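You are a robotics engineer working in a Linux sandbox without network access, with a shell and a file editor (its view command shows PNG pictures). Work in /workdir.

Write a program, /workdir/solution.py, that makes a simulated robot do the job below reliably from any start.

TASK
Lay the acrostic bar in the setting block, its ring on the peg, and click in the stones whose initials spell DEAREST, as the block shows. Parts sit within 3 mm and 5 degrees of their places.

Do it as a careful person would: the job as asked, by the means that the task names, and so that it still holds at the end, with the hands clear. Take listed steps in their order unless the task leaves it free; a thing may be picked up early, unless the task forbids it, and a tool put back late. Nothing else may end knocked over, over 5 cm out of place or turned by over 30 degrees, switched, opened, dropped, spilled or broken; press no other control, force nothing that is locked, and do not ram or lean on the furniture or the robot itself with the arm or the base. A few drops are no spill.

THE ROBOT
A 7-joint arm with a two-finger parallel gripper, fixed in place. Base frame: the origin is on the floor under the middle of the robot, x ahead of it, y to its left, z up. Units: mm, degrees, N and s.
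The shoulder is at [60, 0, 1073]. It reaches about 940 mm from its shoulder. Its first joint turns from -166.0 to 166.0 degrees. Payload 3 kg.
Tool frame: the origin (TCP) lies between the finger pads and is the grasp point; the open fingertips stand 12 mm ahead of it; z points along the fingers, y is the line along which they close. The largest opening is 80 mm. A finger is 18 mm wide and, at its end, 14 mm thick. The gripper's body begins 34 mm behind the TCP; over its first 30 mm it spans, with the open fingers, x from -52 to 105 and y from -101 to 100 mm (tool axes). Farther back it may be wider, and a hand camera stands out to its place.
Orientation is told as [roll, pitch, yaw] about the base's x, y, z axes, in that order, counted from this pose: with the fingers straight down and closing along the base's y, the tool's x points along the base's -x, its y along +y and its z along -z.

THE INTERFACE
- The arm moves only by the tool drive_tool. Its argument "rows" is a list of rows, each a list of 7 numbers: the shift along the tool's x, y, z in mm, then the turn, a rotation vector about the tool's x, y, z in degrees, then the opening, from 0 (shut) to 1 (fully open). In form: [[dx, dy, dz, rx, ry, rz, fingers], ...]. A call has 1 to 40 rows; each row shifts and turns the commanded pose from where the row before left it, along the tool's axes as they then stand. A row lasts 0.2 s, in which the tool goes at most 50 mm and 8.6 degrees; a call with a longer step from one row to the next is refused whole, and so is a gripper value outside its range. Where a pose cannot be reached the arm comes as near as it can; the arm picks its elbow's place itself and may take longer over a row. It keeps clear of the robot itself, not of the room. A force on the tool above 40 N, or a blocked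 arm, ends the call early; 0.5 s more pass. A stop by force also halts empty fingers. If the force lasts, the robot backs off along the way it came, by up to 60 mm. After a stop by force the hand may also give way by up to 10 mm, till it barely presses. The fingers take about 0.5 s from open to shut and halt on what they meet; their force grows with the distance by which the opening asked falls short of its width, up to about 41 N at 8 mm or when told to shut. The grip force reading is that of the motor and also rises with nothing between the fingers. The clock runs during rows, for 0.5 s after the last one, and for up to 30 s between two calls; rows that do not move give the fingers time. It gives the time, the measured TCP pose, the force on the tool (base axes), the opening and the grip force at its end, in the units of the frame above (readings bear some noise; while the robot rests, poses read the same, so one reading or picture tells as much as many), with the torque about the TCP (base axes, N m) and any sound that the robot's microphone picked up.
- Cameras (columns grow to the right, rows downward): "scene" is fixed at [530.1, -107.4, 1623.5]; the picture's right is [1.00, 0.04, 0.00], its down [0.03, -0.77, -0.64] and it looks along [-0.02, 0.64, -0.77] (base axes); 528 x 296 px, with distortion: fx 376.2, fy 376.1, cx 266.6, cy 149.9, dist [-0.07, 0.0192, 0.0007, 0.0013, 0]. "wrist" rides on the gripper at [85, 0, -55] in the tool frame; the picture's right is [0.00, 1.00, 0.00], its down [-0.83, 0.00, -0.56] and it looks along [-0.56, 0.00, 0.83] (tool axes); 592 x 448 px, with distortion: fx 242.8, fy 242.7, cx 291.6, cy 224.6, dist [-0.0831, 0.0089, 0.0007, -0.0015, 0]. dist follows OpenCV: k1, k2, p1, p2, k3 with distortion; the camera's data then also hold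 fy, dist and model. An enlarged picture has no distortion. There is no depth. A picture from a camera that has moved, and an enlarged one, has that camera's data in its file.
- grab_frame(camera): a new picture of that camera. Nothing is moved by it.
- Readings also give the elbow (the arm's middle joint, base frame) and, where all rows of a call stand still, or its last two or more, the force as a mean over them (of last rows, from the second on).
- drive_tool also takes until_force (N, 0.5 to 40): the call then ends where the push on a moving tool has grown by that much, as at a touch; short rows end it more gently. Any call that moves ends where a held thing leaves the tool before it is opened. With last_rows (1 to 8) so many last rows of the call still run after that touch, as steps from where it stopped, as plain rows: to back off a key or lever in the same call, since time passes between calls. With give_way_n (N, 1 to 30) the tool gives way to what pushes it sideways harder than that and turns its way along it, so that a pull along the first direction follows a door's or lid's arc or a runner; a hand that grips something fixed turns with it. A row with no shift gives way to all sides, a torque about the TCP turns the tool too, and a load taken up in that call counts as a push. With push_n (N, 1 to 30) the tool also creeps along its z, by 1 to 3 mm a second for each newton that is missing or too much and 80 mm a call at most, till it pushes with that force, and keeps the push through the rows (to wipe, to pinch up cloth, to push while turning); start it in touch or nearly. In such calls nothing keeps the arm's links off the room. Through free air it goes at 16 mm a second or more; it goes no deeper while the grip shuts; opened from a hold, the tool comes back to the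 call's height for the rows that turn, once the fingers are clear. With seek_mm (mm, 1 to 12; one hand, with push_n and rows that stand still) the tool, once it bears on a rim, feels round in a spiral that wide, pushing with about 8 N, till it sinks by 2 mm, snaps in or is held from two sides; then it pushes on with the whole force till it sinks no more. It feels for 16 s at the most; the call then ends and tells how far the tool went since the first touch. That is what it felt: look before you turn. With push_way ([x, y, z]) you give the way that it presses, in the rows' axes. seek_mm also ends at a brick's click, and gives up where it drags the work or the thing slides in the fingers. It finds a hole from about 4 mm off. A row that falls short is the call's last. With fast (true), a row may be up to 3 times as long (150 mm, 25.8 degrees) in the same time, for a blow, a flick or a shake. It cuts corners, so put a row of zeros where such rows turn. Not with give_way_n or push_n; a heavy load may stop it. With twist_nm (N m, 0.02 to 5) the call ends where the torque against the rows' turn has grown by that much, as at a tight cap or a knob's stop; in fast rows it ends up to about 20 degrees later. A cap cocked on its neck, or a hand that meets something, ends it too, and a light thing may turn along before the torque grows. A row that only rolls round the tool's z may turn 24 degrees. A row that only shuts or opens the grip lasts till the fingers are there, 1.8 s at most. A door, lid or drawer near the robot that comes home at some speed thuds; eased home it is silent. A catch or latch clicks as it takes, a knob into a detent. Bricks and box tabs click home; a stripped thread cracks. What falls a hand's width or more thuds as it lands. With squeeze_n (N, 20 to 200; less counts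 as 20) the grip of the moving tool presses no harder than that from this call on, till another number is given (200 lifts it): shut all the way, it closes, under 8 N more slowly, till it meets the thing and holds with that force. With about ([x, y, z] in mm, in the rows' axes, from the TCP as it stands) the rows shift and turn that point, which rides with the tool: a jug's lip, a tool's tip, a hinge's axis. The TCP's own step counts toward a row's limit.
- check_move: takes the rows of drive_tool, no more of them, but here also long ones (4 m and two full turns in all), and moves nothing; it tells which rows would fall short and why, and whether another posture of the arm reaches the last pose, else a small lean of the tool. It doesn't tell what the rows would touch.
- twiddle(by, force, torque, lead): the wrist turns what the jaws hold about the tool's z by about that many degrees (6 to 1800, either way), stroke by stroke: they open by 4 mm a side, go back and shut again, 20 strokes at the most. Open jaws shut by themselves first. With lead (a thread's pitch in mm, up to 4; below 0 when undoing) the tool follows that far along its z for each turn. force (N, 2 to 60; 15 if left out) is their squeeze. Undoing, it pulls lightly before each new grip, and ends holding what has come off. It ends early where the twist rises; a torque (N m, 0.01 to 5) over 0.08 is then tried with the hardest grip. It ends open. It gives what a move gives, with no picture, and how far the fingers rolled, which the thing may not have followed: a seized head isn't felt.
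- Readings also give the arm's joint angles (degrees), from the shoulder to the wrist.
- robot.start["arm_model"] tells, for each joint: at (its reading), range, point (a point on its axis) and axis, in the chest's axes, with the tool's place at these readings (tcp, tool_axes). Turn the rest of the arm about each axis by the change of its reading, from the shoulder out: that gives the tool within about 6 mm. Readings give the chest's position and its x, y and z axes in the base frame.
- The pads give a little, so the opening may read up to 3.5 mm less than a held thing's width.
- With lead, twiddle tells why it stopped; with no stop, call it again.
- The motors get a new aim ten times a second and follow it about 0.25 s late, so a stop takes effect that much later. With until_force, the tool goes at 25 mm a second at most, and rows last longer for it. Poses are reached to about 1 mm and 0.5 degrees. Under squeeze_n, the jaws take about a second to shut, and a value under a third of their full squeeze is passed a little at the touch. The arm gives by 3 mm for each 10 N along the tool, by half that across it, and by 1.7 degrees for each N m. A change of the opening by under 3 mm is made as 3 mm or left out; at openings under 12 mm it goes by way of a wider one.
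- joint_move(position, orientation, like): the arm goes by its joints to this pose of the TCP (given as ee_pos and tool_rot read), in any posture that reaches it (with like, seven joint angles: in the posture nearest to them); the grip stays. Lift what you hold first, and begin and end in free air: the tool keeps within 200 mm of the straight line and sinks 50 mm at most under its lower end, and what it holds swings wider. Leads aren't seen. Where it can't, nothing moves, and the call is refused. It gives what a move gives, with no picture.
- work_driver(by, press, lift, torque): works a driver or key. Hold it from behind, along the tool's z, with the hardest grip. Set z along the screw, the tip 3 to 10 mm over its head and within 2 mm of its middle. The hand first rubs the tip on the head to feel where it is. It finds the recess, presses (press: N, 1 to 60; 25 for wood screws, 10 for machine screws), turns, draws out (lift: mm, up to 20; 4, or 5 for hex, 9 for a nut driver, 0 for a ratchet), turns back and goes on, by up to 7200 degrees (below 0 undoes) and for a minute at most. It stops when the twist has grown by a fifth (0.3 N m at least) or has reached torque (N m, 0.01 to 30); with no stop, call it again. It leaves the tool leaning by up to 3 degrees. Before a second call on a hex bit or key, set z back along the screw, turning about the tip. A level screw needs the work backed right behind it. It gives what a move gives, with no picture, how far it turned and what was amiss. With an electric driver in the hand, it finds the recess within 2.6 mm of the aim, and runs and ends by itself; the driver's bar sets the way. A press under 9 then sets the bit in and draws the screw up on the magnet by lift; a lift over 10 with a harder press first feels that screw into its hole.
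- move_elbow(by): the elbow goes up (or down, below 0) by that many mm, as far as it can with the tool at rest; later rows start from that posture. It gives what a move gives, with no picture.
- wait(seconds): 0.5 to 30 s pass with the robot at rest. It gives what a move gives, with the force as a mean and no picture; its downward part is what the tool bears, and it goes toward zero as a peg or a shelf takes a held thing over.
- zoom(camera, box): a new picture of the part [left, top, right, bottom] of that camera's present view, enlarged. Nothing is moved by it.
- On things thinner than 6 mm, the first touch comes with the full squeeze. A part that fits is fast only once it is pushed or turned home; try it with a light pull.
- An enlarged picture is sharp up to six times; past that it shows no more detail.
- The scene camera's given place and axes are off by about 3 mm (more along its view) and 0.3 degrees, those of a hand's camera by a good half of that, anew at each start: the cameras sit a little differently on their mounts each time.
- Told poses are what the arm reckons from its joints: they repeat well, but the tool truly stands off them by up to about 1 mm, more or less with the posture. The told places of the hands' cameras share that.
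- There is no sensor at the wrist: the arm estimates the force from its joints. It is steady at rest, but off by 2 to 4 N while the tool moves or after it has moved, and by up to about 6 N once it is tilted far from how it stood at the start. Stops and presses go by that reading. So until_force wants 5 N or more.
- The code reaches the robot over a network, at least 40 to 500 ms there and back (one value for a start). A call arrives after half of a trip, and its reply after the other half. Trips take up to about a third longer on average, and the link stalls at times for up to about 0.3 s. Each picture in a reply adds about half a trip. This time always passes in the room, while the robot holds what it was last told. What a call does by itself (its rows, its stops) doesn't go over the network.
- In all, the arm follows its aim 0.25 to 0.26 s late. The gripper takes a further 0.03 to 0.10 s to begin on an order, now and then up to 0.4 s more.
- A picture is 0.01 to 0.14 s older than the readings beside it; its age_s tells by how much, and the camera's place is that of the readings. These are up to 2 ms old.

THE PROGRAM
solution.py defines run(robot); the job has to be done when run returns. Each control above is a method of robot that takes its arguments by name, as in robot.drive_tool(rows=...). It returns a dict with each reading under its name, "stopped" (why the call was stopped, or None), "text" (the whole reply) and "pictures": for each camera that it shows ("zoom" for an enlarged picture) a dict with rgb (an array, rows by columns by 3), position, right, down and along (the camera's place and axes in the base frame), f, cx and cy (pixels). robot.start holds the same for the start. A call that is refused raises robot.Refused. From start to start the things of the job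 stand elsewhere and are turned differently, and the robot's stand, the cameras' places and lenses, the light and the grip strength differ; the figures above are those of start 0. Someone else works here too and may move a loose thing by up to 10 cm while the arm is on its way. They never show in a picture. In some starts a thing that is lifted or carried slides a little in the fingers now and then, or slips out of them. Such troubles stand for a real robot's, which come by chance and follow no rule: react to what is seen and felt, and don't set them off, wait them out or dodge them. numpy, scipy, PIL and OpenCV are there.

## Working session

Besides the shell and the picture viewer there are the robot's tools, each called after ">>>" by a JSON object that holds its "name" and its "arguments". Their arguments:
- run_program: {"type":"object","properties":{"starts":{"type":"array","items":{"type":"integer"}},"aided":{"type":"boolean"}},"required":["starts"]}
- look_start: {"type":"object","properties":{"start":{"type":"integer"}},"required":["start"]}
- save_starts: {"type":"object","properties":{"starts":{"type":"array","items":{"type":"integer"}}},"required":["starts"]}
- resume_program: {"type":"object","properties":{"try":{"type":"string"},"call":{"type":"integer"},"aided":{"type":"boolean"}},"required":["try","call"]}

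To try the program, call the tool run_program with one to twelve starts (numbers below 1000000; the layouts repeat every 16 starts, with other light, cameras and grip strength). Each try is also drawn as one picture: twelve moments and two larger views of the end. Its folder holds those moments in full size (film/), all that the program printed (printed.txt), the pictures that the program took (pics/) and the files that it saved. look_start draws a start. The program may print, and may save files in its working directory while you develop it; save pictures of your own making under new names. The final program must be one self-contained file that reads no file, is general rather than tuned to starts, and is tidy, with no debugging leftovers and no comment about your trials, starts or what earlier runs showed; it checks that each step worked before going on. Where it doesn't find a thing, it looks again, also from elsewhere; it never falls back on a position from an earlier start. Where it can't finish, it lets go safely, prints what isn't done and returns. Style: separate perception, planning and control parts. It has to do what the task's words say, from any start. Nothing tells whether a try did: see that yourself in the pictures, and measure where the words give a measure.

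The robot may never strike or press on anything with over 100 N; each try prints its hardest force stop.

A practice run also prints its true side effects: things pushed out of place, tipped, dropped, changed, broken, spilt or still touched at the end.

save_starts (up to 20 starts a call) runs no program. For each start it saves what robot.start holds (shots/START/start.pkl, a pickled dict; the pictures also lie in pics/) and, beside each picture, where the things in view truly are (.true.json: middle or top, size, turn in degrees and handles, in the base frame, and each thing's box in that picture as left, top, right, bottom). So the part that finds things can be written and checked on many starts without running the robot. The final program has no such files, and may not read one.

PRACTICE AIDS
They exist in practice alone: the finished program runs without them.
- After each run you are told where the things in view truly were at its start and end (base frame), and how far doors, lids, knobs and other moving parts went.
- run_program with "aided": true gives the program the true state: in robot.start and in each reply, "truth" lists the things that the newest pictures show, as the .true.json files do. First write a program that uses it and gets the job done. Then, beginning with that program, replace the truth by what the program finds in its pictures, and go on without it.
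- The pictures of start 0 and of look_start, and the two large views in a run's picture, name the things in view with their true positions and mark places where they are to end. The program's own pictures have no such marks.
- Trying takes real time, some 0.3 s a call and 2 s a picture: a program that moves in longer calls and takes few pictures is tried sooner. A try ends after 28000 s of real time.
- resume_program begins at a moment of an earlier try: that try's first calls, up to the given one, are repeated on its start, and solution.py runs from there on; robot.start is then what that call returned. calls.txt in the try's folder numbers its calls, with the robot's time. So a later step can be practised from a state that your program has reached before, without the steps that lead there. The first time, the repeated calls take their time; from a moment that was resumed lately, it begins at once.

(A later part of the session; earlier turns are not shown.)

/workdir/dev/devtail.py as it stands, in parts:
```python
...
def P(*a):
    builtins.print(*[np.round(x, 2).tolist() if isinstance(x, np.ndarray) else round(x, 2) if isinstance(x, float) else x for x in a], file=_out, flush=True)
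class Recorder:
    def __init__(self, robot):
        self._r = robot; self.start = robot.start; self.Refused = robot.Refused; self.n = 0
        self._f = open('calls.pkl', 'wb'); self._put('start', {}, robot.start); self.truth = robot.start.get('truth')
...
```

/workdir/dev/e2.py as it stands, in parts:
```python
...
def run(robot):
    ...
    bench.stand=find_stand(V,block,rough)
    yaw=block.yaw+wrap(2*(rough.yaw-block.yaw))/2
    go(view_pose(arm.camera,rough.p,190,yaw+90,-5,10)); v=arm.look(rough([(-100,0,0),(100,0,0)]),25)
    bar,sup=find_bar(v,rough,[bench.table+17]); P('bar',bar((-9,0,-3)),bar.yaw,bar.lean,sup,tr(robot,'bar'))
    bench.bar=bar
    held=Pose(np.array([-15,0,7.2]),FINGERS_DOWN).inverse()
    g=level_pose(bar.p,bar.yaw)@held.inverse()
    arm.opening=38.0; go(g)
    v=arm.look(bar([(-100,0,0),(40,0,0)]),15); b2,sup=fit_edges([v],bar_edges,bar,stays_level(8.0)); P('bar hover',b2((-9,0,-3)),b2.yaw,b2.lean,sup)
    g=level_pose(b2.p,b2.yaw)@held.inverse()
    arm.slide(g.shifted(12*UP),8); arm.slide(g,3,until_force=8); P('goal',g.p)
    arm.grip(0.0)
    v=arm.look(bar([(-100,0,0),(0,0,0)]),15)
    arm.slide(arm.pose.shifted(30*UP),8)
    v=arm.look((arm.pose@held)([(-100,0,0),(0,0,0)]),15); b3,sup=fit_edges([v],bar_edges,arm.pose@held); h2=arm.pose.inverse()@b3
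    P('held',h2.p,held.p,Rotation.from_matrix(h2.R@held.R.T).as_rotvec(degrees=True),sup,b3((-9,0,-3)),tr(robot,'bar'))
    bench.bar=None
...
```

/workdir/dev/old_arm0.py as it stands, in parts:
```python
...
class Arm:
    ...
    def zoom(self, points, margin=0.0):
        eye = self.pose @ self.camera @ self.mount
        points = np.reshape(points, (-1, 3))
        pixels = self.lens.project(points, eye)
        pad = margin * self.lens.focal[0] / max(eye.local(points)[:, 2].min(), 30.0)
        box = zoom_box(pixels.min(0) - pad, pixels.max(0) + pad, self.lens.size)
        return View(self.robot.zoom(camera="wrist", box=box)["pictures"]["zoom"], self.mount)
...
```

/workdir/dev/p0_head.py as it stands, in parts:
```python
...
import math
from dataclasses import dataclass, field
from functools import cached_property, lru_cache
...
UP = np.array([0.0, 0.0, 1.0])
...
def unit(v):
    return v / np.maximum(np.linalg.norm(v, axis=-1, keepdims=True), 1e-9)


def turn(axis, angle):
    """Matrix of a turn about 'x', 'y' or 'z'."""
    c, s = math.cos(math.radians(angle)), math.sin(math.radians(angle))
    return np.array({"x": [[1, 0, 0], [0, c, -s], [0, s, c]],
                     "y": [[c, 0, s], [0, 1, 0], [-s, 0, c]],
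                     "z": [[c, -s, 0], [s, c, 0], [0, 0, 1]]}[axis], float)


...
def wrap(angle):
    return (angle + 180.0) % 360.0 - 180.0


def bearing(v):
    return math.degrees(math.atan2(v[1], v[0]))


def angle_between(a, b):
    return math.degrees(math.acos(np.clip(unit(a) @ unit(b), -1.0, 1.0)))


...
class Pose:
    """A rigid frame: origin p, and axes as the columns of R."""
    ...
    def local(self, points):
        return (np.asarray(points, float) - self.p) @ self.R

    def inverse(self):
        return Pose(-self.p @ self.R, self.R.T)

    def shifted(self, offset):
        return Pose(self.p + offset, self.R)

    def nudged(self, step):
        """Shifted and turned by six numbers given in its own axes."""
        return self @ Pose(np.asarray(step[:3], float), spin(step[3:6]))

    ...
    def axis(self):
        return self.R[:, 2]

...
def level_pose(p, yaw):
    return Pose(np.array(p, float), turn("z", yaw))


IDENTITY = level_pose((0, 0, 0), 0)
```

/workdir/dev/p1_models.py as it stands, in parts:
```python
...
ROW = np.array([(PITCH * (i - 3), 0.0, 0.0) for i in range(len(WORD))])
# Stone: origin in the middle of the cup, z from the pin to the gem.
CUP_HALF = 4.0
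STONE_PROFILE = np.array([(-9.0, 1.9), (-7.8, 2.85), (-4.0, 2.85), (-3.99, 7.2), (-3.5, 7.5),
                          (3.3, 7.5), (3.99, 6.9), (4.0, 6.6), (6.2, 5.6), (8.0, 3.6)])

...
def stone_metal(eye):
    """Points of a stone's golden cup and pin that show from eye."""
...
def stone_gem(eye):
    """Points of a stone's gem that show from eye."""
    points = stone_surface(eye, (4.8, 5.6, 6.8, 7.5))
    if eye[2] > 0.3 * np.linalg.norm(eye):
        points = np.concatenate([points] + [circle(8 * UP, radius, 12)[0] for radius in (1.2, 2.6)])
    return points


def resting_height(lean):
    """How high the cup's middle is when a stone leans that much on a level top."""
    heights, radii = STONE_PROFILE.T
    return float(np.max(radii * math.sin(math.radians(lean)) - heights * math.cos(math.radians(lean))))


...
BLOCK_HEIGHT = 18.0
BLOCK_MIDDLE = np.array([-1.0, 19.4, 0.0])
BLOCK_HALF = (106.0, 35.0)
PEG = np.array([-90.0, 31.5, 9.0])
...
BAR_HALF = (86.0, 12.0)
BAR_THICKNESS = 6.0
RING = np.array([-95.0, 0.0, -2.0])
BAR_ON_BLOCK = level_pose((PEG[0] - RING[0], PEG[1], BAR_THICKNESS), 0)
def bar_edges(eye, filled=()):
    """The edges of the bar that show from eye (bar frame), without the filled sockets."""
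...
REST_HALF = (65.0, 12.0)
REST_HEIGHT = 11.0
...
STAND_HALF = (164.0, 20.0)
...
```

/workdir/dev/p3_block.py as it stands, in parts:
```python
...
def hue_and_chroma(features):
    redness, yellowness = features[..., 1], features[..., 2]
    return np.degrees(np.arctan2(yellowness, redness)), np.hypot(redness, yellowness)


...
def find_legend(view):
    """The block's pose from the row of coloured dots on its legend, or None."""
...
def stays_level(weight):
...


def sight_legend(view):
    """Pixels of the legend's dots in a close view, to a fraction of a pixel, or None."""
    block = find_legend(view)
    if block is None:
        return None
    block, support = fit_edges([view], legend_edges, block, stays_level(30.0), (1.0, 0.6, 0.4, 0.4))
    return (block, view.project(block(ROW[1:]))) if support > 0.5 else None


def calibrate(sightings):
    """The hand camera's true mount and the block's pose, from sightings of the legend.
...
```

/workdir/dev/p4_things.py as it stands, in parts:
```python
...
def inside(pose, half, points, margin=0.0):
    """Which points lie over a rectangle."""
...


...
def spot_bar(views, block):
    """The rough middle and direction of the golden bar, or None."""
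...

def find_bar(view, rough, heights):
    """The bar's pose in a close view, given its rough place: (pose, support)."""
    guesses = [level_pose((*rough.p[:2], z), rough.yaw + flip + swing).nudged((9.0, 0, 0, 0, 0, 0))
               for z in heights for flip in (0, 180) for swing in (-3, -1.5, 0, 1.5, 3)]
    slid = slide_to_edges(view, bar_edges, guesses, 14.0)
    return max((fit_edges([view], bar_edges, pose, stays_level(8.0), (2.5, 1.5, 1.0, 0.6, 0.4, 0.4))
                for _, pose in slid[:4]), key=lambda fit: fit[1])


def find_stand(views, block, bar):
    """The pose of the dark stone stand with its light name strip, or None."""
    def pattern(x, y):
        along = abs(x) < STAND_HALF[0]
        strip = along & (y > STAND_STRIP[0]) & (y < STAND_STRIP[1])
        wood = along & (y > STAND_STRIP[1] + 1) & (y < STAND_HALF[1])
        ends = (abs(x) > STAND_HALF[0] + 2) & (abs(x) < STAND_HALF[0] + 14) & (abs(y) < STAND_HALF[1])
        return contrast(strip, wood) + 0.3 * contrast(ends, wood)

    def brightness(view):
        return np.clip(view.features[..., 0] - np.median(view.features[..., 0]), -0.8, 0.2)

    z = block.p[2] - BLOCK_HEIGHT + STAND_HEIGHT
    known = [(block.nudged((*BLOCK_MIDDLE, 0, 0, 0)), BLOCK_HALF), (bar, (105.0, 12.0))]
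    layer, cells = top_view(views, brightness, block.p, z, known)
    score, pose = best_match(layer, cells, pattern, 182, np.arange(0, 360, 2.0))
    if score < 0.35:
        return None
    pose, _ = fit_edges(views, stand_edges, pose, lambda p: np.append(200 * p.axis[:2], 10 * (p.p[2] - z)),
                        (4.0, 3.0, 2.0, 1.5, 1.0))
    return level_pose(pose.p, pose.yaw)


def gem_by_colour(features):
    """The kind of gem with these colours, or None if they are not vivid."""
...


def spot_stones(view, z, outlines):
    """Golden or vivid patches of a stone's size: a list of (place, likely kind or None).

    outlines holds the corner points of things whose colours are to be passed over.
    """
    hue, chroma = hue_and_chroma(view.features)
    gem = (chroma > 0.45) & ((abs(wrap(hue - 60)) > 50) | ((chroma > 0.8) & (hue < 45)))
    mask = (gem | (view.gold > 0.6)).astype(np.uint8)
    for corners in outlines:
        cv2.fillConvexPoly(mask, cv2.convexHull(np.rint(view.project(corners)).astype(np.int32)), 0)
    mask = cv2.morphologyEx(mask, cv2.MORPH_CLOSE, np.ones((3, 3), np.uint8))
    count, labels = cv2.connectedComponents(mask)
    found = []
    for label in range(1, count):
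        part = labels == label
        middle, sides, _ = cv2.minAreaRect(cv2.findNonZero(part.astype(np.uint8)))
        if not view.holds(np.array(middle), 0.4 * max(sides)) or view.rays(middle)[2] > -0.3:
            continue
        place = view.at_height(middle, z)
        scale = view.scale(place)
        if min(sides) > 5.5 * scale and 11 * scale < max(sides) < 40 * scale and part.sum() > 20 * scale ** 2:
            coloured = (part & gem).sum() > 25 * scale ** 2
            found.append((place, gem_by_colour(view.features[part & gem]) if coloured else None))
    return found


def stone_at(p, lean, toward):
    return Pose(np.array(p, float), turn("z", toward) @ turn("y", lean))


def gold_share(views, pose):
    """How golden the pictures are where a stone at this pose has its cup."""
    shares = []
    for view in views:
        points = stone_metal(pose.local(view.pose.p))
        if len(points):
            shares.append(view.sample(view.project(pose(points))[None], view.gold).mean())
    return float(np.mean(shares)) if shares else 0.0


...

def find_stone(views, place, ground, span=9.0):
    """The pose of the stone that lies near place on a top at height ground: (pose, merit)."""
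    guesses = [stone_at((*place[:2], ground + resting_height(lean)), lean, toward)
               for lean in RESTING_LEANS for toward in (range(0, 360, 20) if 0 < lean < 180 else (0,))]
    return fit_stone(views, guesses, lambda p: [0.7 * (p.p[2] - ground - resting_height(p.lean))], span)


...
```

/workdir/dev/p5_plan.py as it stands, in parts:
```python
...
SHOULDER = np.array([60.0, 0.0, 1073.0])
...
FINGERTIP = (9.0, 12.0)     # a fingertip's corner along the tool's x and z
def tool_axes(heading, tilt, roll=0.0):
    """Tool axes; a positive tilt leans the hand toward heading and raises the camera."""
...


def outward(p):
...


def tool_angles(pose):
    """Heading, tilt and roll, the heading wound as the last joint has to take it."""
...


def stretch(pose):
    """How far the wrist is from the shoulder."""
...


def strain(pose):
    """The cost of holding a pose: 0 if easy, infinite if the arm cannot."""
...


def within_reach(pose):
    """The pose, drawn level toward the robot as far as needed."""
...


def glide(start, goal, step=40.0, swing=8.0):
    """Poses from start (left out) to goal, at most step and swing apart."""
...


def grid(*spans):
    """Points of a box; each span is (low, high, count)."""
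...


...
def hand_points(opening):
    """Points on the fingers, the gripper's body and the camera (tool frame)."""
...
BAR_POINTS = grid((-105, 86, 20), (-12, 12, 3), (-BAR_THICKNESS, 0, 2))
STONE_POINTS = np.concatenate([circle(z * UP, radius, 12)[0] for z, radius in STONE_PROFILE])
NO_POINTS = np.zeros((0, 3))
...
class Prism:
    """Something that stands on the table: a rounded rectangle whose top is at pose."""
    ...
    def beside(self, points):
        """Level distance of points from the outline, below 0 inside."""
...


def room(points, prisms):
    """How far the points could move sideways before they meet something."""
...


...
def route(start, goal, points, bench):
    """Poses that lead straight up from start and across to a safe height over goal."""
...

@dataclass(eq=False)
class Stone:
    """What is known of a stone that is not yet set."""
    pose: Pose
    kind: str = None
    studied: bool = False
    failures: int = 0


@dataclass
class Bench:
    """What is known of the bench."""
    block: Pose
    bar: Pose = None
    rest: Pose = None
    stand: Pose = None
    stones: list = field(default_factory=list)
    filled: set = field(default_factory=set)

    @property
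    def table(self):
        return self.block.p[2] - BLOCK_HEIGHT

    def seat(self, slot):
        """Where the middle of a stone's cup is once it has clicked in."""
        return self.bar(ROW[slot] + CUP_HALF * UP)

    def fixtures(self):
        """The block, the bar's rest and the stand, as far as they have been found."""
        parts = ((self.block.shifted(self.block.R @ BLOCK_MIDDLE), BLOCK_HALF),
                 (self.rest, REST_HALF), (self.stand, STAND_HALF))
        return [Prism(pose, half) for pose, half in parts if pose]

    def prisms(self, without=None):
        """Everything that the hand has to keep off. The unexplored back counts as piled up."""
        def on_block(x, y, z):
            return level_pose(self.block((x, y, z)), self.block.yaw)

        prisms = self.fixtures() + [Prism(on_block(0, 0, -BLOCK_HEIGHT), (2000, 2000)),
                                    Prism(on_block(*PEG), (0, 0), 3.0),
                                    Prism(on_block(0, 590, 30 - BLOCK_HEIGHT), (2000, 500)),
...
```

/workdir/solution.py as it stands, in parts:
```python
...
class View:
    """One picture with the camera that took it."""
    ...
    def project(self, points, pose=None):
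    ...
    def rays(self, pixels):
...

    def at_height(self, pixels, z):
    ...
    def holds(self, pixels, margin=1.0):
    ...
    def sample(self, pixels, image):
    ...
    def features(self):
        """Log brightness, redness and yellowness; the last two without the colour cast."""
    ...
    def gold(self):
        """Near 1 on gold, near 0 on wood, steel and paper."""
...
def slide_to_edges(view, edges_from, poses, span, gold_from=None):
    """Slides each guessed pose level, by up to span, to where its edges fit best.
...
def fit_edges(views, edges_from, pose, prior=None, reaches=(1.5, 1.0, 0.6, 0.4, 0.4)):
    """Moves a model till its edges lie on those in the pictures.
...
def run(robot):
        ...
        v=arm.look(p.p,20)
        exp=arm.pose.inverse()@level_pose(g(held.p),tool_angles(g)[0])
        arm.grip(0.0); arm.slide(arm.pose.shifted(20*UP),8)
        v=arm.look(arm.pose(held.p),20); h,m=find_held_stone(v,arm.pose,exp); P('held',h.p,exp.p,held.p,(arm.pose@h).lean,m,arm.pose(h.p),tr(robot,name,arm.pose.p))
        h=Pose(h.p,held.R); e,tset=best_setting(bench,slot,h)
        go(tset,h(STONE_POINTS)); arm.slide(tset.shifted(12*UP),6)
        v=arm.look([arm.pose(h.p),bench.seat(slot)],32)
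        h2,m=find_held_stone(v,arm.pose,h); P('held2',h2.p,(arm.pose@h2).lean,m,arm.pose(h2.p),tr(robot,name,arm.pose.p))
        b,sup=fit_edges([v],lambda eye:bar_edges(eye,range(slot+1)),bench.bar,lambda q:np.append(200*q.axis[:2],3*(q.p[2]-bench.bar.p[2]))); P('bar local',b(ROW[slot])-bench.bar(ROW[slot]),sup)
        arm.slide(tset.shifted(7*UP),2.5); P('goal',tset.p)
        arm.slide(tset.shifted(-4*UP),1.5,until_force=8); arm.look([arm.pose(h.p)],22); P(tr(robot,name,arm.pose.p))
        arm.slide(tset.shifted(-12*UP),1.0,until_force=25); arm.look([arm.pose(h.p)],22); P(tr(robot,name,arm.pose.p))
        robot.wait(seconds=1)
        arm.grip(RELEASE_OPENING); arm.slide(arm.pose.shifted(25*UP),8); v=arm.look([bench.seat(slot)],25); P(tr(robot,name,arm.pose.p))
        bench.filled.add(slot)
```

View /workdir/tmp/m.png

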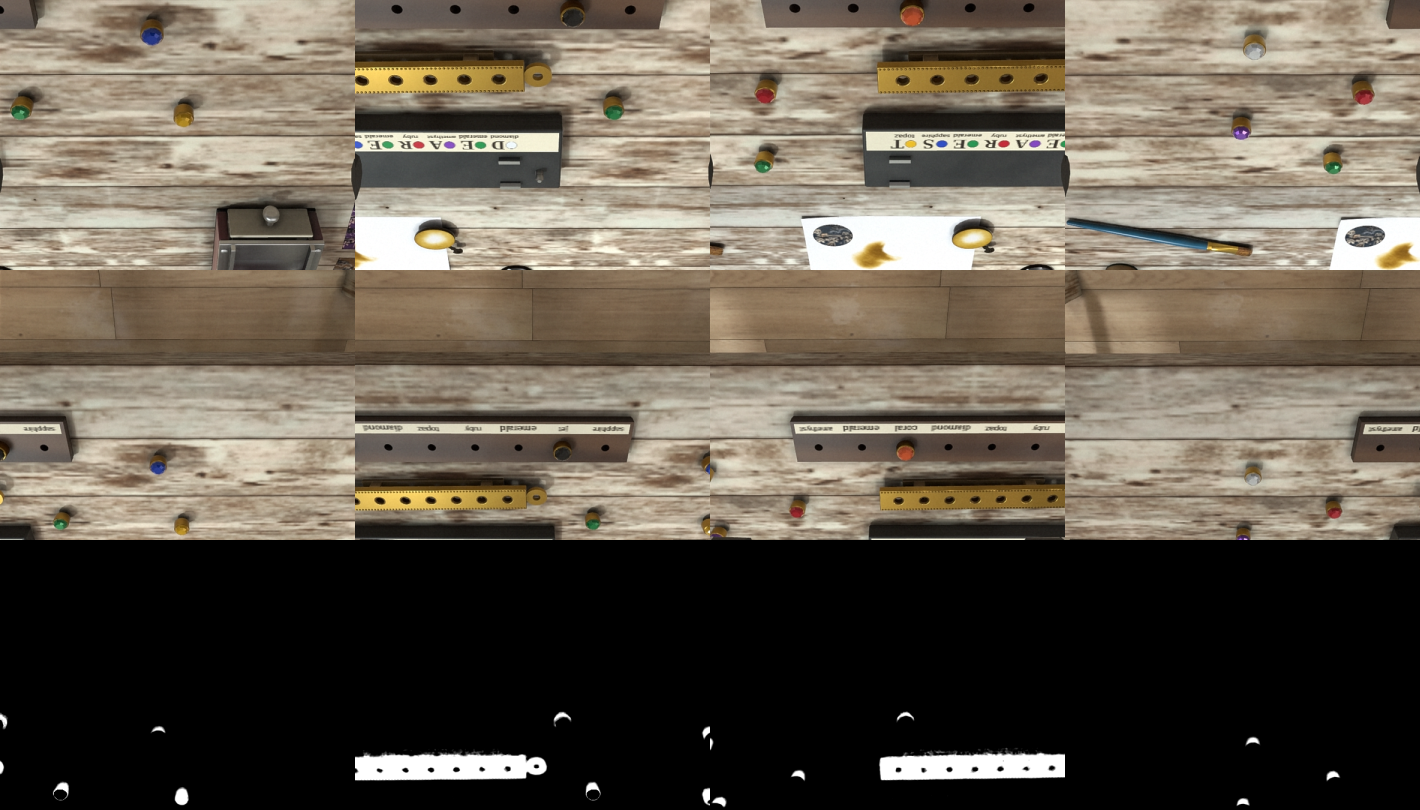

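```bash
cd /workdir/dev; python3 - <<'E'
s=open('p4_things.py').read()
a=s.index('def spot_stones'); b=s.index('def stone_at')
s=s[:a]+'''def spot_stones(view, z, golden, painted):
    """Golden or vivid patches of a stone's size: a list of (place, likely kind or None).

    golden and painted hold the corners of known things whose gold or colours mean nothing.
    """
    def outside(things):
        mask = np.ones(view.gold.shape, np.uint8)
        for corners in things:
            cv2.fillConvexPoly(mask, cv2.convexHull(np.rint(view.project(corners)).astype(np.int32)), 0)
        return mask > 0

    hue, chroma = hue_and_chroma(view.features)
    gem = (chroma > 0.45) & ((abs(wrap(hue - 60)) > 50) | ((chroma > 0.8) & (hue < 45))) & outside(painted)
    mask = gem | ((view.gold > 0.5) & outside(golden) & outside(painted))
    gap = round(4 * float(view.scale(view.at_height(view.size / 2, z))))
    joined_up = cv2.morphologyEx(mask.astype(np.uint8), cv2.MORPH_CLOSE, np.ones((gap, gap), np.uint8))
    count, labels = cv2.connectedComponents(joined_up)
    found = []
    for label in range(1, count):
        part = (labels == label) & mask
        if part.sum() < 12:
            continue
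        middle, sides, _ = cv2.minAreaRect(cv2.findNonZero(part.astype(np.uint8)))
        if not view.holds(np.array(middle), 0.6 * max(sides)) or view.rays(middle)[2] > -0.3:
            continue
        place = view.at_height(middle, z)
        scale = view.scale(place)
        if 8 * scale < max(sides) < 40 * scale and part.sum() > 12 * scale ** 2:
            coloured = (part & gem).sum() > 25 * scale ** 2
            found.append((place, gem_by_colour(view.features[part & gem]) if coloured else None))
    return found


'''+s[b:]
a=s.index('def find_bar'); b=s.index('def find_stand')
s=s[:a]+'''def find_bar(view, rough, heights, filled):
    """The bar's pose in a close view, given its rough middle and direction: (pose, support)."""
    def edges(eye):
        return bar_edges(eye, filled)

    guesses = [level_pose((*rough.p[:2], z), rough.yaw + flip + swing).nudged((9.0, 0, 0, 0, pitch, 0))
               for z in heights for flip in (0, 180) for swing in (-3, -1.5, 0, 1.5, 3) for pitch in (-6, 0, 6)]
    slid = slide_to_edges(view, edges, guesses, 16.0)
    return max((fit_edges([view], edges, pose, stays_level(8.0), (2.5, 1.5, 1.0, 0.6, 0.4, 0.4))
                for _, pose in slid[:5]), key=lambda fit: fit[1])


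def refit_bar(view, bar, filled, prior=None):
    """The bar's pose in a view, starting from nearly the right one: (pose, support)."""
    return fit_edges([view], lambda eye: bar_edges(eye, filled), bar, prior, (2.0, 1.5, 1.0, 0.6, 0.4, 0.4))


def lies_in_bed(bar, block):
    """Whether the bar lies flat between the block's guides with its ring on the peg."""
    ends = np.array([RING, (BAR_HALF[0], 0.0, 0.0)])
    off = block.local(bar(ends)) - BAR_ON_BLOCK(ends)
    return bool((abs(off) < (1.8, 1.8, 1.8)).all()) and angle_between(bar.axis, block.axis) < 4.5


'''+s[b:]
a=s.index('def find_stone(');
s=s[:a]+'''def find_stone(view, place, grounds, span):
    """The pose of the stone that lies near place on a top at one of these heights: (pose, merit)."""
    def on(ground):
        middle = view.at_height(view.project(place), ground + 8.5)
        guesses = [stone_at((*middle[:2], ground + resting_height(lean)), lean, toward)
                   for lean in RESTING_LEANS for toward in (range(0, 360, 20) if 0 < lean < 180 else (0,))]
        return fit_stone(view, guesses, lambda p: [0.7 * (p.p[2] - ground - resting_height(p.lean))], span)

    return max(map(on, grounds), key=lambda fit: fit[1])


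def find_held_stone(view, tool, expected):
    """The pose, in the tool's frame, of the stone between the fingers: (pose, merit)."""
    def between_pads(pose):
        held = tool.inverse() @ pose
        return np.append((0.4, 2.0, 0.4) * (held.p - expected.p), 60 * held.axis[1])

    guesses = [tool @ Pose(expected.p, turn("y", swing) @ expected.R) for swing in range(-60, 61, 10)]
    pose, merit = fit_stone(view, guesses, between_pads, 7.0)
    return tool.inverse() @ pose, merit


def find_set_stone(view, seat):
    """The pose of the stone that should stand at seat: (pose, merit)."""
    return fit_stone(view, [level_pose(seat, 0)], lambda p: 0.5 * (p.p - seat), 2.0)
'''
a=s.index('def gold_share'); b=s.index('def find_stone(')
s=s[:a]+'''def gold_share(view, pose):
    """How golden the picture is where a stone at this pose has its cup."""
    points = stone_metal(pose.local(view.pose.p))
    return float(view.sample(view.project(pose(points))[None], view.gold).mean()) if len(points) else 0.0


def gem_kind(view, pose):
    """The kind of the stone at this pose, or None if too little of its gem shows."""
    points = stone_gem(pose.local(view.pose.p))
    if len(points) < 20:
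        return None
    colours = view.sample(view.project(pose(points))[None], view.features)[0]
    shade = np.median(colours[:, 0]) - np.median(view.features[..., 0])
    return gem_by_colour(colours) or ("diamond" if shade > -0.4 else "jet")


def fit_stone(view, guesses, prior, span):
    """The best of the guessed stone poses, refined: (pose, merit from 0 to 1)."""
    fits = [fit_edges([view], stone_edges, guess, prior)
            for _, guess in slide_to_edges(view, stone_edges, guesses, span, stone_metal)[:6]]
    return max(((pose, support * (0.5 + 0.5 * gold_share(view, pose))) for pose, support in fits),
               key=lambda fit: fit[1])


'''+s[b:]
open('p4_things.py','w').write(s)

s=open('p5_plan.py').read()
a=s.index('@dataclass(eq=False)\nclass Stone')
s=s[:a]+'''@dataclass(eq=False)
class Stone:
    """What is known of a loose stone. Until it is studied, place and kind are guesses."""
    pose: Pose
    kind: str = None
    studied: bool = False
    failed: list = field(default_factory=list)


@dataclass
class Bench:
    """What is known of the bench."""
    block: Pose
    bar: Pose = None
    rest: Pose = None
    stand: Pose = None
    stones: list = field(default_factory=list)
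    filled: set = field(default_factory=set)

    @property
    def table(self):
        return self.block.p[2] - BLOCK_HEIGHT

    def on_table(self, x, y, height=0.0):
        """A frame at this place along and across the block, height over the table."""
        return level_pose(self.block((x, y, height - BLOCK_HEIGHT)), self.block.yaw)

    def seat(self, slot):
        """Where the middle of a stone's cup is once it has clicked in."""
        return self.bar(ROW[slot] + CUP_HALF * UP)

    def fixtures(self):
        """The block, the bar's rest and the stand, as far as they have been found."""
        parts = ((self.on_table(*BLOCK_MIDDLE, BLOCK_HEIGHT), BLOCK_HALF),
                 (self.rest, REST_HALF), (self.stand, STAND_HALF))
        return [Prism(pose, half) for pose, half in parts if pose]

    def grounds(self, place):
        """Heights of the tops that a stone near place may lie on."""
        heights = [self.table] + [prism.pose.p[2] for prism in self.fixtures() if prism.beside(place) < 12]
        if self.stand and inside(self.stand, STAND_HALF, place, 8):
            heights.append(self.stand.p[2] - PIN_LENGTH)
        if self.bar and inside(self.bar, BAR_HALF, place, 8):
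            heights += [self.bar.p[2], self.bar.p[2] + 1 - PIN_LENGTH]
        return heights

    def prisms(self, *without):
        """Everything that the hand has to keep off. The unexplored back counts as piled up."""
        prisms = self.fixtures() + [Prism(self.on_table(0, 0), (2000, 2000)),
                                    Prism(level_pose(self.block(PEG), 0), (0, 0), 3.0),
                                    Prism(self.on_table(0, 590, 30), (2000, 500)),
                                    Prism(self.on_table(0, 660, 120), (2000, 500))]
        if self.bar and not any(thing is self.bar for thing in without):
            prisms += [Prism(level_pose(self.bar((x, 0, 0)), self.bar.yaw), (12, 12))
                       for x in np.linspace(-93, 74, 8)]
        prisms += [Prism(level_pose(self.seat(slot) + 8 * UP, 0), (0, 0), 7.5) for slot in self.filled]
        return prisms + [Prism(level_pose(stone.pose.p + 11 * UP, 0), (0, 0), 10.0 if stone.studied else 14.0)
                         for stone in self.stones if not any(thing is stone for thing in without)]
'''
open('p5_plan.py','w').write(s)
s=open('p1_models.py').read()
s=s.replace("CUP_HALF = 4.0\n","CUP_HALF = 4.0\nPIN_LENGTH = 5.0\n").replace("BLOCK_MIDDLE = np.array([-1.0, 19.4, 0.0])","BLOCK_MIDDLE = (-1.0, 19.4)")
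open('p1_models.py','w').write(s)
s=open('p4_things.py').read()
s=s.replace("block.nudged((*BLOCK_MIDDLE, 0, 0, 0))","block.nudged((*BLOCK_MIDDLE, 0, 0, 0, 0))")
open('p4_things.py','w').write(s)
E
cat > p6_grasp.py <<'E'

# ======================================================================
# Planning: views, grasps and places
# ======================================================================

BAR_OPENING = 38.0      # to go down round the bar
BAR_RELEASE = 29.0
STONE_OPENING = 23.0    # to go down round a stone
STONE_RELEASE = 19.0    # to let go of one between its neighbours
TILTS = (-15, -10, -5, 0, 5, 10, 15, 20, 25, 30, 35, 40)
TURNING_HOLD = np.array([-3.0, 0.0, 8.8])   # a stone's middle, for tilting it either way near the table
NO_WAY = -math.inf


def best_of(options):
    """The (score, ...) tuple with the highest score, or None if none will do."""
    best = max(options, key=lambda option: option[0], default=(NO_WAY,))
    return best if best[0] > NO_WAY else None


def view_pose(camera, target, distance, heading, tilt, dip=0.0):
    """The tool pose that shows target from distance, dip above the picture's middle."""
    axes = tool_axes(heading, tilt)
    sight = axes @ turn("y", -dip) @ camera.axis
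    return within_reach(Pose(target - distance * sight - axes @ camera.p, axes))


def ease(tool, opening, prisms):
    """How good a tool pose is for room and reach."""
    cost = strain(tool)
    if cost == math.inf:
        return NO_WAY
    gap = room(tool(hand_points(opening)), prisms)
    return min(gap, 4.5) - cost if gap > 1.0 else NO_WAY


def plan_bar_grasp(bench):
    """The bar's pose in the tool's frame for a grasp across its width, or None."""
    prisms, options = bench.prisms(bench.bar), []
    for flip, along, lift in itertools.product((0, 180), (-15, -35, 10, 30), (1.4, 2.8)):
        grasp = np.array([along, 0.0, FINGERTIP[1] - BAR_THICKNESS + lift])
        held = Pose(grasp, tool_axes(flip, 0)).inverse()
        penalty = flip / 180 + abs(along + 15) / 30 + lift
        options.append((ease(bench.bar @ held.inverse(), BAR_OPENING, prisms) - penalty, held))
    best = best_of(options)
    return best[1] if best else None


def plan_bar_release(block, held):
    """The tool pose that brings the bar down over its bed, or None.

    Where upright fingers do not reach, hand and bar roll outward as little as they must.
    """
    points = np.concatenate([hand_points(BAR_RELEASE), held(BAR_POINTS)])
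    for roll in sorted(range(-24, 25), key=abs):
        tool = block @ BAR_ON_BLOCK @ Pose(np.zeros(3), turn("x", roll)) @ held.inverse()
        tool = tool.shifted((block.p[2] - tool(points)[:, 2].min()) * UP)
        if strain(tool) < math.inf:
            return tool
    return None


def hold_for_setting(tilt):
    """Where a stone belongs between the pads if the hand is to set it at this tilt.

    The lowest corner of the fingers stays above the cup's bottom and near the stone's axis.
    """
    slope, over = math.radians(abs(tilt)), CUP_HALF - 1.0
    along = np.clip(1.2 / max(math.tan(slope), 1e-3), 3.3, FINGERTIP[0])
    x = -FINGERTIP[0] + along * math.cos(slope) + over * math.sin(slope)
    z = FINGERTIP[1] + along * math.sin(slope) - over * math.cos(slope)
    return Pose(np.array([math.copysign(1.0, tilt) * x, 0.0, z]), tool_axes(0.0, tilt).T)


def plan_setting(bench, slot, held, opening=STONE_RELEASE):
    """The best tool pose that puts a stone, held like this, into its seat: (ease, pose) or None."""
    prisms = bench.prisms(bench.bar)
    tools = [level_pose(bench.seat(slot), bench.bar.yaw + yaw) @ held.inverse() for yaw in range(0, 360, 5)]
    return best_of((ease(tool, opening, prisms) - 0.002 * abs(tool_angles(tool)[0] - outward(tool.p) - 110), tool)
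                   for tool in tools)


def plan_press(bench, slot):
    """The tool pose in which the shut fingers' lowest edge touches a seated gem, or None."""
    options = []
    for tilt in TILTS[4:]:
        axes = tool_axes(0.0, tilt).T
        edge = np.array([1.0 - FINGERTIP[0], 0.0, FINGERTIP[1]])
        plan = plan_setting(bench, slot, Pose(edge - STONE_PROFILE[-1, 0] * axes[:, 2], axes), 0.0)
        if plan:
            options.append((plan[0] - 0.03 * tilt, plan[1]))
    best = best_of(options)
    return best[1] if best else None


@dataclass
class Grasp:
    """A way to take a stone, and the hand's tilt when it lets go again."""
    tool: Pose
    held: Pose
    release_tilt: float
    sets: bool = False
    opening: float = STONE_OPENING

    def like(self, other):
        return (abs(tool_angles(self.tool) - tool_angles(other.tool)) < (25, 12, 90)).all()


class StonePlanner:
    """Plans how stones get into one socket.

    A stone that leans too far to be set at once is turned from one resting lean to the next.
    """

    def __init__(self, bench, slot):
        self.bench = bench
        plans = {tilt: plan_setting(bench, slot, hold_for_setting(tilt)) for tilt in TILTS}
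        self.settings = {tilt: plan[0] for tilt, plan in plans.items() if plan}

    @staticmethod
    def _ways(pose, askew=(0,)):
        """Headings for the hand, each with the stone's lean toward it."""
        if not 15 < pose.lean < 165:
            return [(heading, 180.0 * round(pose.lean / 180)) for heading in range(0, 360, 10)]
        return [(bearing(pose.axis) + flip + off, sign * pose.lean)
                for flip, sign in ((0, 1), (180, -1)) for off in askew]

    def _to_set(self, pose):
        for (heading, lean), (tilt, setting) in itertools.product(self._ways(pose), self.settings.items()):
            if TILTS[0] - 3 <= tilt + lean <= TILTS[-1] + 3:
                held, axes = hold_for_setting(tilt), tool_axes(heading, tilt + lean)
                tool = Pose(pose.p - axes @ held.p, axes)
                yield setting - 0.03 * abs(tilt - 5), Grasp(tool, held, tilt, sets=True)

    def _to_put_down(self, pose, next_lean, askew=(0,), opening=STONE_OPENING):
        for (heading, lean), tilt in itertools.product(self._ways(pose, askew), TILTS):
            axes = tool_axes(heading, tilt)
            tool = Pose(pose.p - axes @ TURNING_HOLD, axes)
            upright_tilt = tilt - lean
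            held = Pose(TURNING_HOLD, tool_axes(0.0, upright_tilt).T if next_lean is not None else axes.T @ pose.R)
            releases = [tilt] if next_lean is None else [wrap(upright_tilt + s * next_lean) for s in (1, -1)]
            for release in releases:
                if TILTS[0] <= release <= TILTS[-1]:
                    extreme = max(abs(tilt - 11), abs(release - 11))
                    yield -0.08 * extreme, Grasp(tool, held, release, opening=opening)

    def _best(self, options, stone, prisms):
        def score(merit, grasp):
            roundabout = abs(tool_angles(grasp.tool)[0] - outward(grasp.tool.p) - 120)
            repeats = sum(grasp.like(failed) for failed in stone.failed)
            return merit + ease(grasp.tool, grasp.opening, prisms) - 0.004 * roundabout - 3.0 * repeats

        best = best_of((score(merit, grasp), grasp) for merit, grasp in options)
        return best[1] if best else None

    def _advance(self, stone, prisms, wanted):
        """A grasp that sets the stone or turns it nearer to upright, or None."""
        pose = stone.pose
        grasp = self._best(self._to_set(pose), stone, prisms) if wanted else None
        nearer = [lean for lean in RESTING_LEANS[1:] if lean < pose.lean - 20]
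        return grasp or (self._best(self._to_put_down(pose, nearer[-1]), stone, prisms) if nearer else None)

    def grasp(self, stone, wanted):
        """The best grasp of a stone, or None. If it cannot be advanced it is moved into the open."""
        prisms = self.bench.prisms(stone)
        return (self._advance(stone, prisms, wanted)
                or self._best(self._to_put_down(stone.pose, None), stone, prisms)
                or self._best(self._to_put_down(stone.pose, None, (-90, -60, -30, 30, 60), 27.0), stone, prisms))

    def place(self, grasp):
        """The tool pose that puts a held stone on a free part of the table, or None."""
        bench, prisms = self.bench, self.bench.prisms()
        spots = bench.block(grid((-240, 240, 25), (-110, 30, 8), (-BLOCK_HEIGHT, 0, 1)))
        free = np.array([room(spot[None] + 3 * UP, prisms) for spot in spots])
        cost = (0.005 * np.linalg.norm(spots - grasp.tool.p, axis=1) - 0.2 * free
                + 0.03 * np.maximum(np.hypot(*(spots - SHOULDER)[:, :2].T) - 720, 0))
        fallback = None
        for spot, off in itertools.product(spots[np.argsort(cost)[:8]], (135, 100, 170, 70, 0, -45, 45, -80)):
            axes = tool_axes(outward(spot) + off, grasp.release_tilt)
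            lying = Pose(spot, axes @ grasp.held.R)
            lying = lying.shifted(resting_height(lying.lean) * UP)
            tool = lying @ grasp.held.inverse()
            if ease(tool, grasp.opening, prisms) > 3.0:
                fallback = fallback or tool
                if self._advance(Stone(lying), prisms, True):
                    return tool
        return fallback
E
cat > p7_arm.py <<'E'

# ======================================================================
# Control: the arm
# ======================================================================

TOUCH = 8.0     # N: a push that counts as a touch


class Setback(Exception):
    """A step did not work out; the job looks again and retries."""


def zoom_box(low, high, size):
    """A box of the picture's shape around the pixels low to high, at most six times enlarged."""
    half = size / 2 * np.clip(((high - low) / size).max(), 1 / 6, 1)
    middle = np.clip((low + high) / 2, half, size - half)
    return [int(round(v)) for v in (*(middle - half), *(middle + half))]


class Arm:
    """The arm, its gripper and its hand camera."""

    def __init__(self, robot):
        self.robot = robot
        self.snaps = 0
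        self._read(robot.start)
        self.opening = min(self.width, 80.0)
        self.lens = View(robot.start["pictures"]["wrist"])
        self.camera = self.pose.inverse() @ self.lens.told
        self.mount = IDENTITY

    def _read(self, reply):
        roll, tilt, heading = reply["tool_rot"]
        self.pose = Pose(np.array(reply["ee_pos"], float), tool_axes(heading, tilt, roll))
        self.width = reply["width"]
        self.snaps += sum("snap" in line for line in reply["text"].splitlines() if line.startswith("heard"))

    def follow(self, poses, **options):
        """Drives through the poses, one row each. Returns why it stopped, or None."""
        steps = [a.inverse() @ b for a, b in zip([self.pose] + poses, poses)]
        rows = [[*step.p.tolist(), *Rotation.from_matrix(step.R).as_rotvec(degrees=True).tolist(),
                 self.opening / 80.0] for step in steps]
        for first in range(0, len(rows), 40):
            reply = self.robot.drive_tool(rows=rows[first:first + 40], **options)
            self._read(reply)
            if reply["stopped"]:
                return reply["stopped"]
        return None

    def slide(self, goal, step, **options):
        """Goes straight to goal, by step in each row."""
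        return self.follow(glide(self.pose, goal, step), **options)

    def rise(self, height):
        self.slide(self.pose.shifted(height * UP), 7.0)

    def lower(self, goal):
        """Goes down to goal or a touch, in stages that each mend the error of the last.

        Returns how far above goal the tool ends.
        """
        for height, step in ((16.0, 8.0), (7.0, 4.0), (0.0, 2.5)):
            if self.pose.p[2] > goal.p[2] + height + 3.0:
                if self.slide(goal.shifted(height * UP), step, until_force=TOUCH):
                    break
        return self.pose.p[2] - goal.p[2]

    def push(self, force):
        """Pushes straight down with this force, then eases off.

        The arm gives twice as much along the tool as across it, so the aim leans that way.
        """
        way = unit(-UP - self.pose.axis[2] * self.pose.axis)
        return self.slide(self.pose.shifted((6.0 + 0.9 * force) * way), 1.2, until_force=force)

    def grip(self, opening):
        self.opening = opening
        self.follow([self.pose] * 2)

    def look(self, points, margin):
        """An enlarged picture of these points and margin around them."""
        eye = self.pose @ self.camera @ self.mount
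        points = np.reshape(points, (-1, 3))
        pixels = self.lens.project(points, eye)
        pad = margin * self.lens.focal[0] / max(eye.local(points)[:, 2].min(), 30.0)
        box = zoom_box(pixels.min(0) - pad, pixels.max(0) + pad, self.lens.size)
        return View(self.robot.zoom(camera="wrist", box=box)["pictures"]["zoom"], self.mount)

    def tiles(self, camera):
        """Overlapping enlarged parts of a camera's view, from the middle outward."""
        size = np.array(self.robot.start["pictures"][camera]["rgb"].shape[1::-1])
        middles = grid((1 / 6, 5 / 6, 5), (1 / 6, 5 / 6, 5))
        for middle in sorted(middles, key=lambda m: np.linalg.norm(m - (0.5, 0.6))):
            box = zoom_box(size * (middle - 1 / 6), size * (middle + 1 / 6), size)
            yield View(self.robot.zoom(camera=camera, box=box)["pictures"]["zoom"])
E
cat > p8_job.py <<'E'

# ======================================================================
# Control: the job
# ======================================================================

# Views as (heading from the arm's direction, tilt, distance, dip).
LEGEND_VIEWS = ((180, 34, 220, 0), (180, 34, 150, 0), (180, 10, 150, 15), (135, 25, 170, -15),
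                (90, 15, 170, 0), (30, -8, 170, -5), (-45, 0, 200, 10))
STONE_VIEWS = ((140, 12, 150, 5), (60, 5, 150, 5), (180, 25, 150, 0), (-30, 5, 160, 5))
SURVEY_VIEWS = ((0, -5, 320, 2), (180, 15, 300, 5), (90, 5, 320, 5), (-80, 5, 320, 5))
WORK_AREA = ((-400.0, -260.0), (400.0, 100.0))  # where stones are sought (block frame)
GOOD_FIT = 0.3
PUSHES = (27.0, 34.0)


class Job:
    """Finds the bench, lays the bar and sets the stones, checking each step."""

    def __init__(self, robot):
        self.arm = Arm(robot)
        self.home = self.arm.pose
        self.bench = None
        self.laid = False
        self.clicked = set()
        self.surveys = 0
        self.blanks = []

    # ---- moving

    def travel(self, goal, load=NO_POINTS):
        """Goes to a safe height over goal."""
        points = np.concatenate([hand_points(self.arm.opening), load])
        stopped = self.arm.follow(route(self.arm.pose, goal, points, self.bench))
        if stopped:
            raise Setback(f"stopped on the way: {stopped}")

    def face(self, target, view):
        """Brings the hand camera to a view of target."""
        heading, tilt, distance, dip = view
        self.travel(view_pose(self.arm.camera, target, distance, outward(target) + heading, tilt, dip))

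    def let_go(self, opening):
        self.arm.grip(opening)
        self.arm.rise(24.0)

    # ---- finding things

    def spot_block(self):
        """The block's rough pose: from the scene camera, else with the arm elsewhere and its own camera."""
        for swing in (None, 45, 0, -45, 90, -90):
            cameras = ["scene"]
            if swing is not None:
                place = SHOULDER + turn("z", swing) @ (450.0, 0.0, 0.0)
                self.arm.slide(Pose(place, tool_axes(swing, 0.0)), 40.0)
                cameras.insert(0, "wrist")
            for view in itertools.chain(*map(self.arm.tiles, cameras)):
                block = find_legend(view)
                if block:
                    return block
        raise Setback("the setting block was not found")

    def find_block(self):
        """Measures the block from several sides, which also gives the hand camera's true mount."""
        block = self.spot_block()
        self.bench = replace(self.bench, block=block) if self.bench else Bench(block)
        sightings = []
        for view in LEGEND_VIEWS:
            self.face(self.bench.block.p, view)
            picture = self.arm.look(self.bench.block(ROW[1:]), 12.0 if sightings else 40.0)
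            sighting = sight_legend(picture)
            if sighting:
                sightings.append((picture, *sighting))
                self.bench.block = level_pose(sighting[0].p, sighting[0].yaw)
        if len(sightings) < 4:
            raise Setback("the block's legend could not be made out")
        mount, block, misfit = calibrate(sightings)
        P('calib', len(sightings), mount.p, block.p, block.yaw, misfit)  #D
        if misfit > 0.6:
            raise Setback("the views of the block disagree")
        self.arm.mount, self.bench.block = mount, block

    def survey(self):
        """Looks over the work area, each time from another side, for bar, stand and stones."""
        bench, views = self.bench, []
        heading, tilt, distance, dip = SURVEY_VIEWS[self.surveys % len(SURVEY_VIEWS)]
        self.surveys += 1
        self.arm.opening = 80.0
        stops = sorted((-255, -85, 85, 255), reverse=bool(bench.block.local(self.arm.pose.p)[0] > 0))
        for x in stops:
            target = bench.on_table(x, -60).p
            self.travel(view_pose(self.arm.camera, target, distance, bench.block.yaw + 90 + heading, tilt, dip))
            views += [self.arm.look(bench.on_table(x, y, 8)(grid((-115, 115, 2), (-90, 90, 2), (0, 0, 1))), 0.0)
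                      for y in (-140, 10)]
        if not self.laid:
            bench.bar = spot_bar(views, bench.block)
            if bench.bar is None:
                raise Setback("the bar was not found")
        bench.stand = find_stand(views, bench.block, bench.bar) or bench.stand
        self.blanks = []
        for view in views:
            self.note_stones(view)
        P('survey', [(s.kind, np.round(bench.block.local(s.pose.p)[:2]).tolist()) for s in bench.stones], bench.stand and bench.stand.p)  #D

    def note_stones(self, view):
        """Adds what looks like a stone in this picture to the bench."""
        bench = self.bench
        golden = [bench.bar(grid((-108, 103, 2), (-16, 16, 2), (-6, 0, 2)))]
        painted = [bench.block(grid((-76, 76, 2), (-6, 6, 2), (0, 0, 1)))]
        painted += [bench.seat(slot) + grid((-9, 9, 2), (-9, 9, 2), (-4, 9, 2)) for slot in bench.filled]
        for place, kind in spot_stones(view, bench.table + 11, golden, painted):
            where = bench.block.local(place)[:2]
            if (where < WORK_AREA[0]).any() or (where > WORK_AREA[1]).any():
                continue
            if any(np.linalg.norm((place - blank)[:2]) < 10 for blank in self.blanks):
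                continue
            same = [stone for stone in bench.stones if np.linalg.norm((stone.pose.p - place)[:2]) < 14]
            if not same:
                bench.stones.append(Stone(level_pose(place, 0), kind))
            elif kind and not same[0].kind and not same[0].studied:
                same[0].pose, same[0].kind = level_pose(place, 0), kind

    def measure(self, stone, span):
        """Takes a stone's pose from a close picture. Returns the picture, or None if it shows no stone."""
        place = stone.pose.p
        view = self.arm.look(place, span + 15.0)
        pose, merit = find_stone(view, place, self.bench.grounds(place), span)
        P('measure', pose.p, pose.lean, bearing(pose.axis), merit, gem_kind(view, pose), TR(pose.p))  #D
        if merit < GOOD_FIT:
            return None
        stone.pose = pose
        return view

    def study(self, stone):
        """Looks closely at what may be a stone; if none is there, looks around for it."""
        bench, first = self.bench, len(stone.failed) + self.surveys - 1
        self.arm.opening = 60.0
        for turn_of_view in range(first, first + 2):
            self.face(stone.pose.p, STONE_VIEWS[turn_of_view % len(STONE_VIEWS)])
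            view = self.measure(stone, 16.0)
            if view:
                stone.kind, stone.studied = gem_kind(view, stone.pose), True
                if stone.kind or stone.pose.lean > 110:
                    break
        if stone.studied:
            bench.stones = [other for other in bench.stones
                            if other is stone or np.linalg.norm(other.pose.p - stone.pose.p) > 12]
            if any(np.linalg.norm(bench.seat(slot) - stone.pose.p) < 6 for slot in bench.filled):
                bench.stones.remove(stone)
            return
        bench.stones.remove(stone)
        self.blanks.append(stone.pose.p)
        self.face(stone.pose.p, (140, 10, 260, 5))
        self.note_stones(self.arm.look(stone.pose.p, 125.0))

    def choose_stone(self, kind):
        """A studied stone of this kind, or else one that hides its gem."""
        bench, surveys_left = self.bench, 3

        def rank(stone):
            in_stand = bool(bench.stand and inside(bench.stand, STAND_HALF, stone.pose.p))
            return (len(stone.failed) // 2, stone.kind != kind, in_stand, stone.studied,
                    np.linalg.norm(stone.pose.p - self.arm.pose.p))

        for _ in range(40):
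            likely = [stone for stone in bench.stones if stone.kind in (kind, None)]
            stone = min(likely or [stone for stone in bench.stones if not stone.studied], key=rank, default=None)
            if stone and stone.studied:
                return stone
            if stone:
                self.study(stone)
            elif surveys_left:
                surveys_left -= 1
                bench.stones = []
                self.survey()
            else:
                break
        raise LookupError(f"no {kind} was found")

    # ---- the bar

    def study_bar(self):
        """Takes the bar's pose from a close picture."""
        bench = self.bench
        rough = level_pose(bench.bar.p, bench.block.yaw + wrap(2 * (bench.bar.yaw - bench.block.yaw)) / 2)
        heights = [bench.table + BAR_THICKNESS + h for h in (0, REST_HEIGHT, BLOCK_HEIGHT, BLOCK_HEIGHT + 5)]
        self.arm.opening = 80.0
        for heading, tilt in ((90, 0), (270, 20)):
            self.travel(view_pose(self.arm.camera, rough.p, 180.0, rough.yaw + heading, tilt, 8.0))
            view = self.arm.look(rough([(-100, 0, 0), (100, 0, 0)]), 22.0)
            bar, support = find_bar(view, rough, heights, bench.filled)
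            P('study bar', bar((-9, 0, -3)), bar.yaw, bar.lean, support, TR(bar.p, 'bar'))  #D
            if support > 0.4:
                bench.bar = bar
                if bench.rest is None:
                    bench.rest = level_pose((*bar.p[:2], bench.table + REST_HEIGHT), bar.yaw)
                return
        bench.bar = None
        raise Setback("the bar is not where it was")

    def take_bar(self):
        """Lifts the bar and returns its pose in the tool's frame."""
        arm, bench = self.arm, self.bench
        held = plan_bar_grasp(bench)
        if held is None:
            raise Setback("the bar cannot be gripped where it lies")
        arm.opening = BAR_OPENING
        self.travel(bench.bar @ held.inverse())
        view = arm.look(bench.bar(BAR_POINTS), 5.0)
        bar, support = refit_bar(view, bench.bar, bench.filled, turned_like(bench.bar))
        P('bar hover', bar((-9, 0, -3)), bar.yaw, bar.lean, support)  #D
        if support < 0.4:
            raise Setback("the bar has moved")
        if arm.lower(bar @ held.inverse()) > 2.5:
            arm.rise(24.0)
            raise Setback("the fingers met something on the way to the bar")
        arm.grip(0.0)
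        if abs(arm.width - 2 * BAR_HALF[1]) > 3.5:
            self.let_go(BAR_OPENING)
            raise Setback("the fingers missed the bar")
        return arm.pose.inverse() @ bar

    def bar_in_hand(self, held):
        """Checks that the bar is still held, and returns its present pose in the tool's frame."""
        arm = self.arm
        if arm.width < 2 * BAR_HALF[1] - 6:
            raise Setback("the bar slipped out")
        view = arm.look((arm.pose @ held)(BAR_POINTS), 5.0)
        bar, support = find_held_bar(view, arm.pose, held, self.bench.filled)
        P('bar held', bar.p, held.p, Rotation.from_matrix(bar.R @ held.R.T).as_rotvec(degrees=True), support)  #D
        return bar if support > 0.3 else held

    def place_bar(self, held):
        """Carries the held bar to the block and lets it down over the peg."""
        arm, bench = self.arm, self.bench
        bench.bar = None
        for height in (None, 14.0):
            tool = plan_bar_release(bench.block, held)
            if tool is None:
                raise LookupError("the block is out of reach")
            if height:
                arm.slide(tool.shifted(height * UP), 6.0, until_force=TOUCH)
            else:
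                self.travel(tool, held(BAR_POINTS))
            held = self.bar_in_hand(held)
        tool = plan_bar_release(bench.block, held) or tool
        short = arm.lower(tool.shifted(-1.0 * UP))
        P('bar release', tool_angles(tool), stretch(tool), short)  #D
        bench.bar = arm.pose @ held
        self.let_go(BAR_RELEASE)

    def check_bar(self):
        """Looks whether the bar lies in its bed, and notes exactly where."""
        bench = self.bench
        bed = bench.block @ BAR_ON_BLOCK
        self.arm.opening = 80.0
        for heading, tilt in ((90, 0), (270, 25)):
            self.travel(view_pose(self.arm.camera, bed.p, 170.0, bed.yaw + heading, tilt))
            view = self.arm.look(bed(grid((-105, 90, 2), (-38, 12, 2), (-3, -3, 1))), 5.0)
            block, legend_support = fit_edges([view], legend_edges, bench.block, turned_like(bench.block))
            bar, support = refit_bar(view, block @ BAR_ON_BLOCK, bench.filled)
            P('check bar', block.local(bar([RING, (86, 0, 0)])) - BAR_ON_BLOCK([RING, (86, 0, 0)]), bar.lean, support, legend_support, block.p - bench.block.p, TR(bar.p, 'bar'))  #D
            if min(support, legend_support) > 0.4 and lies_in_bed(bar, block):
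                on_block = block.inverse() @ bar
                bench.bar = bench.block @ level_pose((*on_block.p[:2], BAR_THICKNESS), on_block.yaw)
                return True
        return False

    def lay_bar(self):
        """One attempt at laying the bar."""
        if self.bench.bar is None:
            self.survey()
        self.study_bar()
        if not lies_in_bed(self.bench.bar, self.bench.block):
            self.place_bar(self.take_bar())
        self.laid = self.check_bar()
        if not self.laid:
            raise Setback("the bar does not lie in its bed")

    # ---- the stones

    def line_up(self, stone, planner, wanted):
        """Brings the open fingers over a stone and returns the grasp, as seen from there."""
        for _ in range(4):
            grasp = planner.grasp(stone, wanted)
            if grasp is None:
                stone.failed.append(None)
                raise Setback("the stone cannot be gripped where it lies")
            P('grasp', tool_angles(grasp.tool), stretch(grasp.tool), grasp.release_tilt, grasp.sets, grasp.opening)  #D
            before = stone.pose
            self.arm.opening = grasp.opening
            self.travel(grasp.tool)
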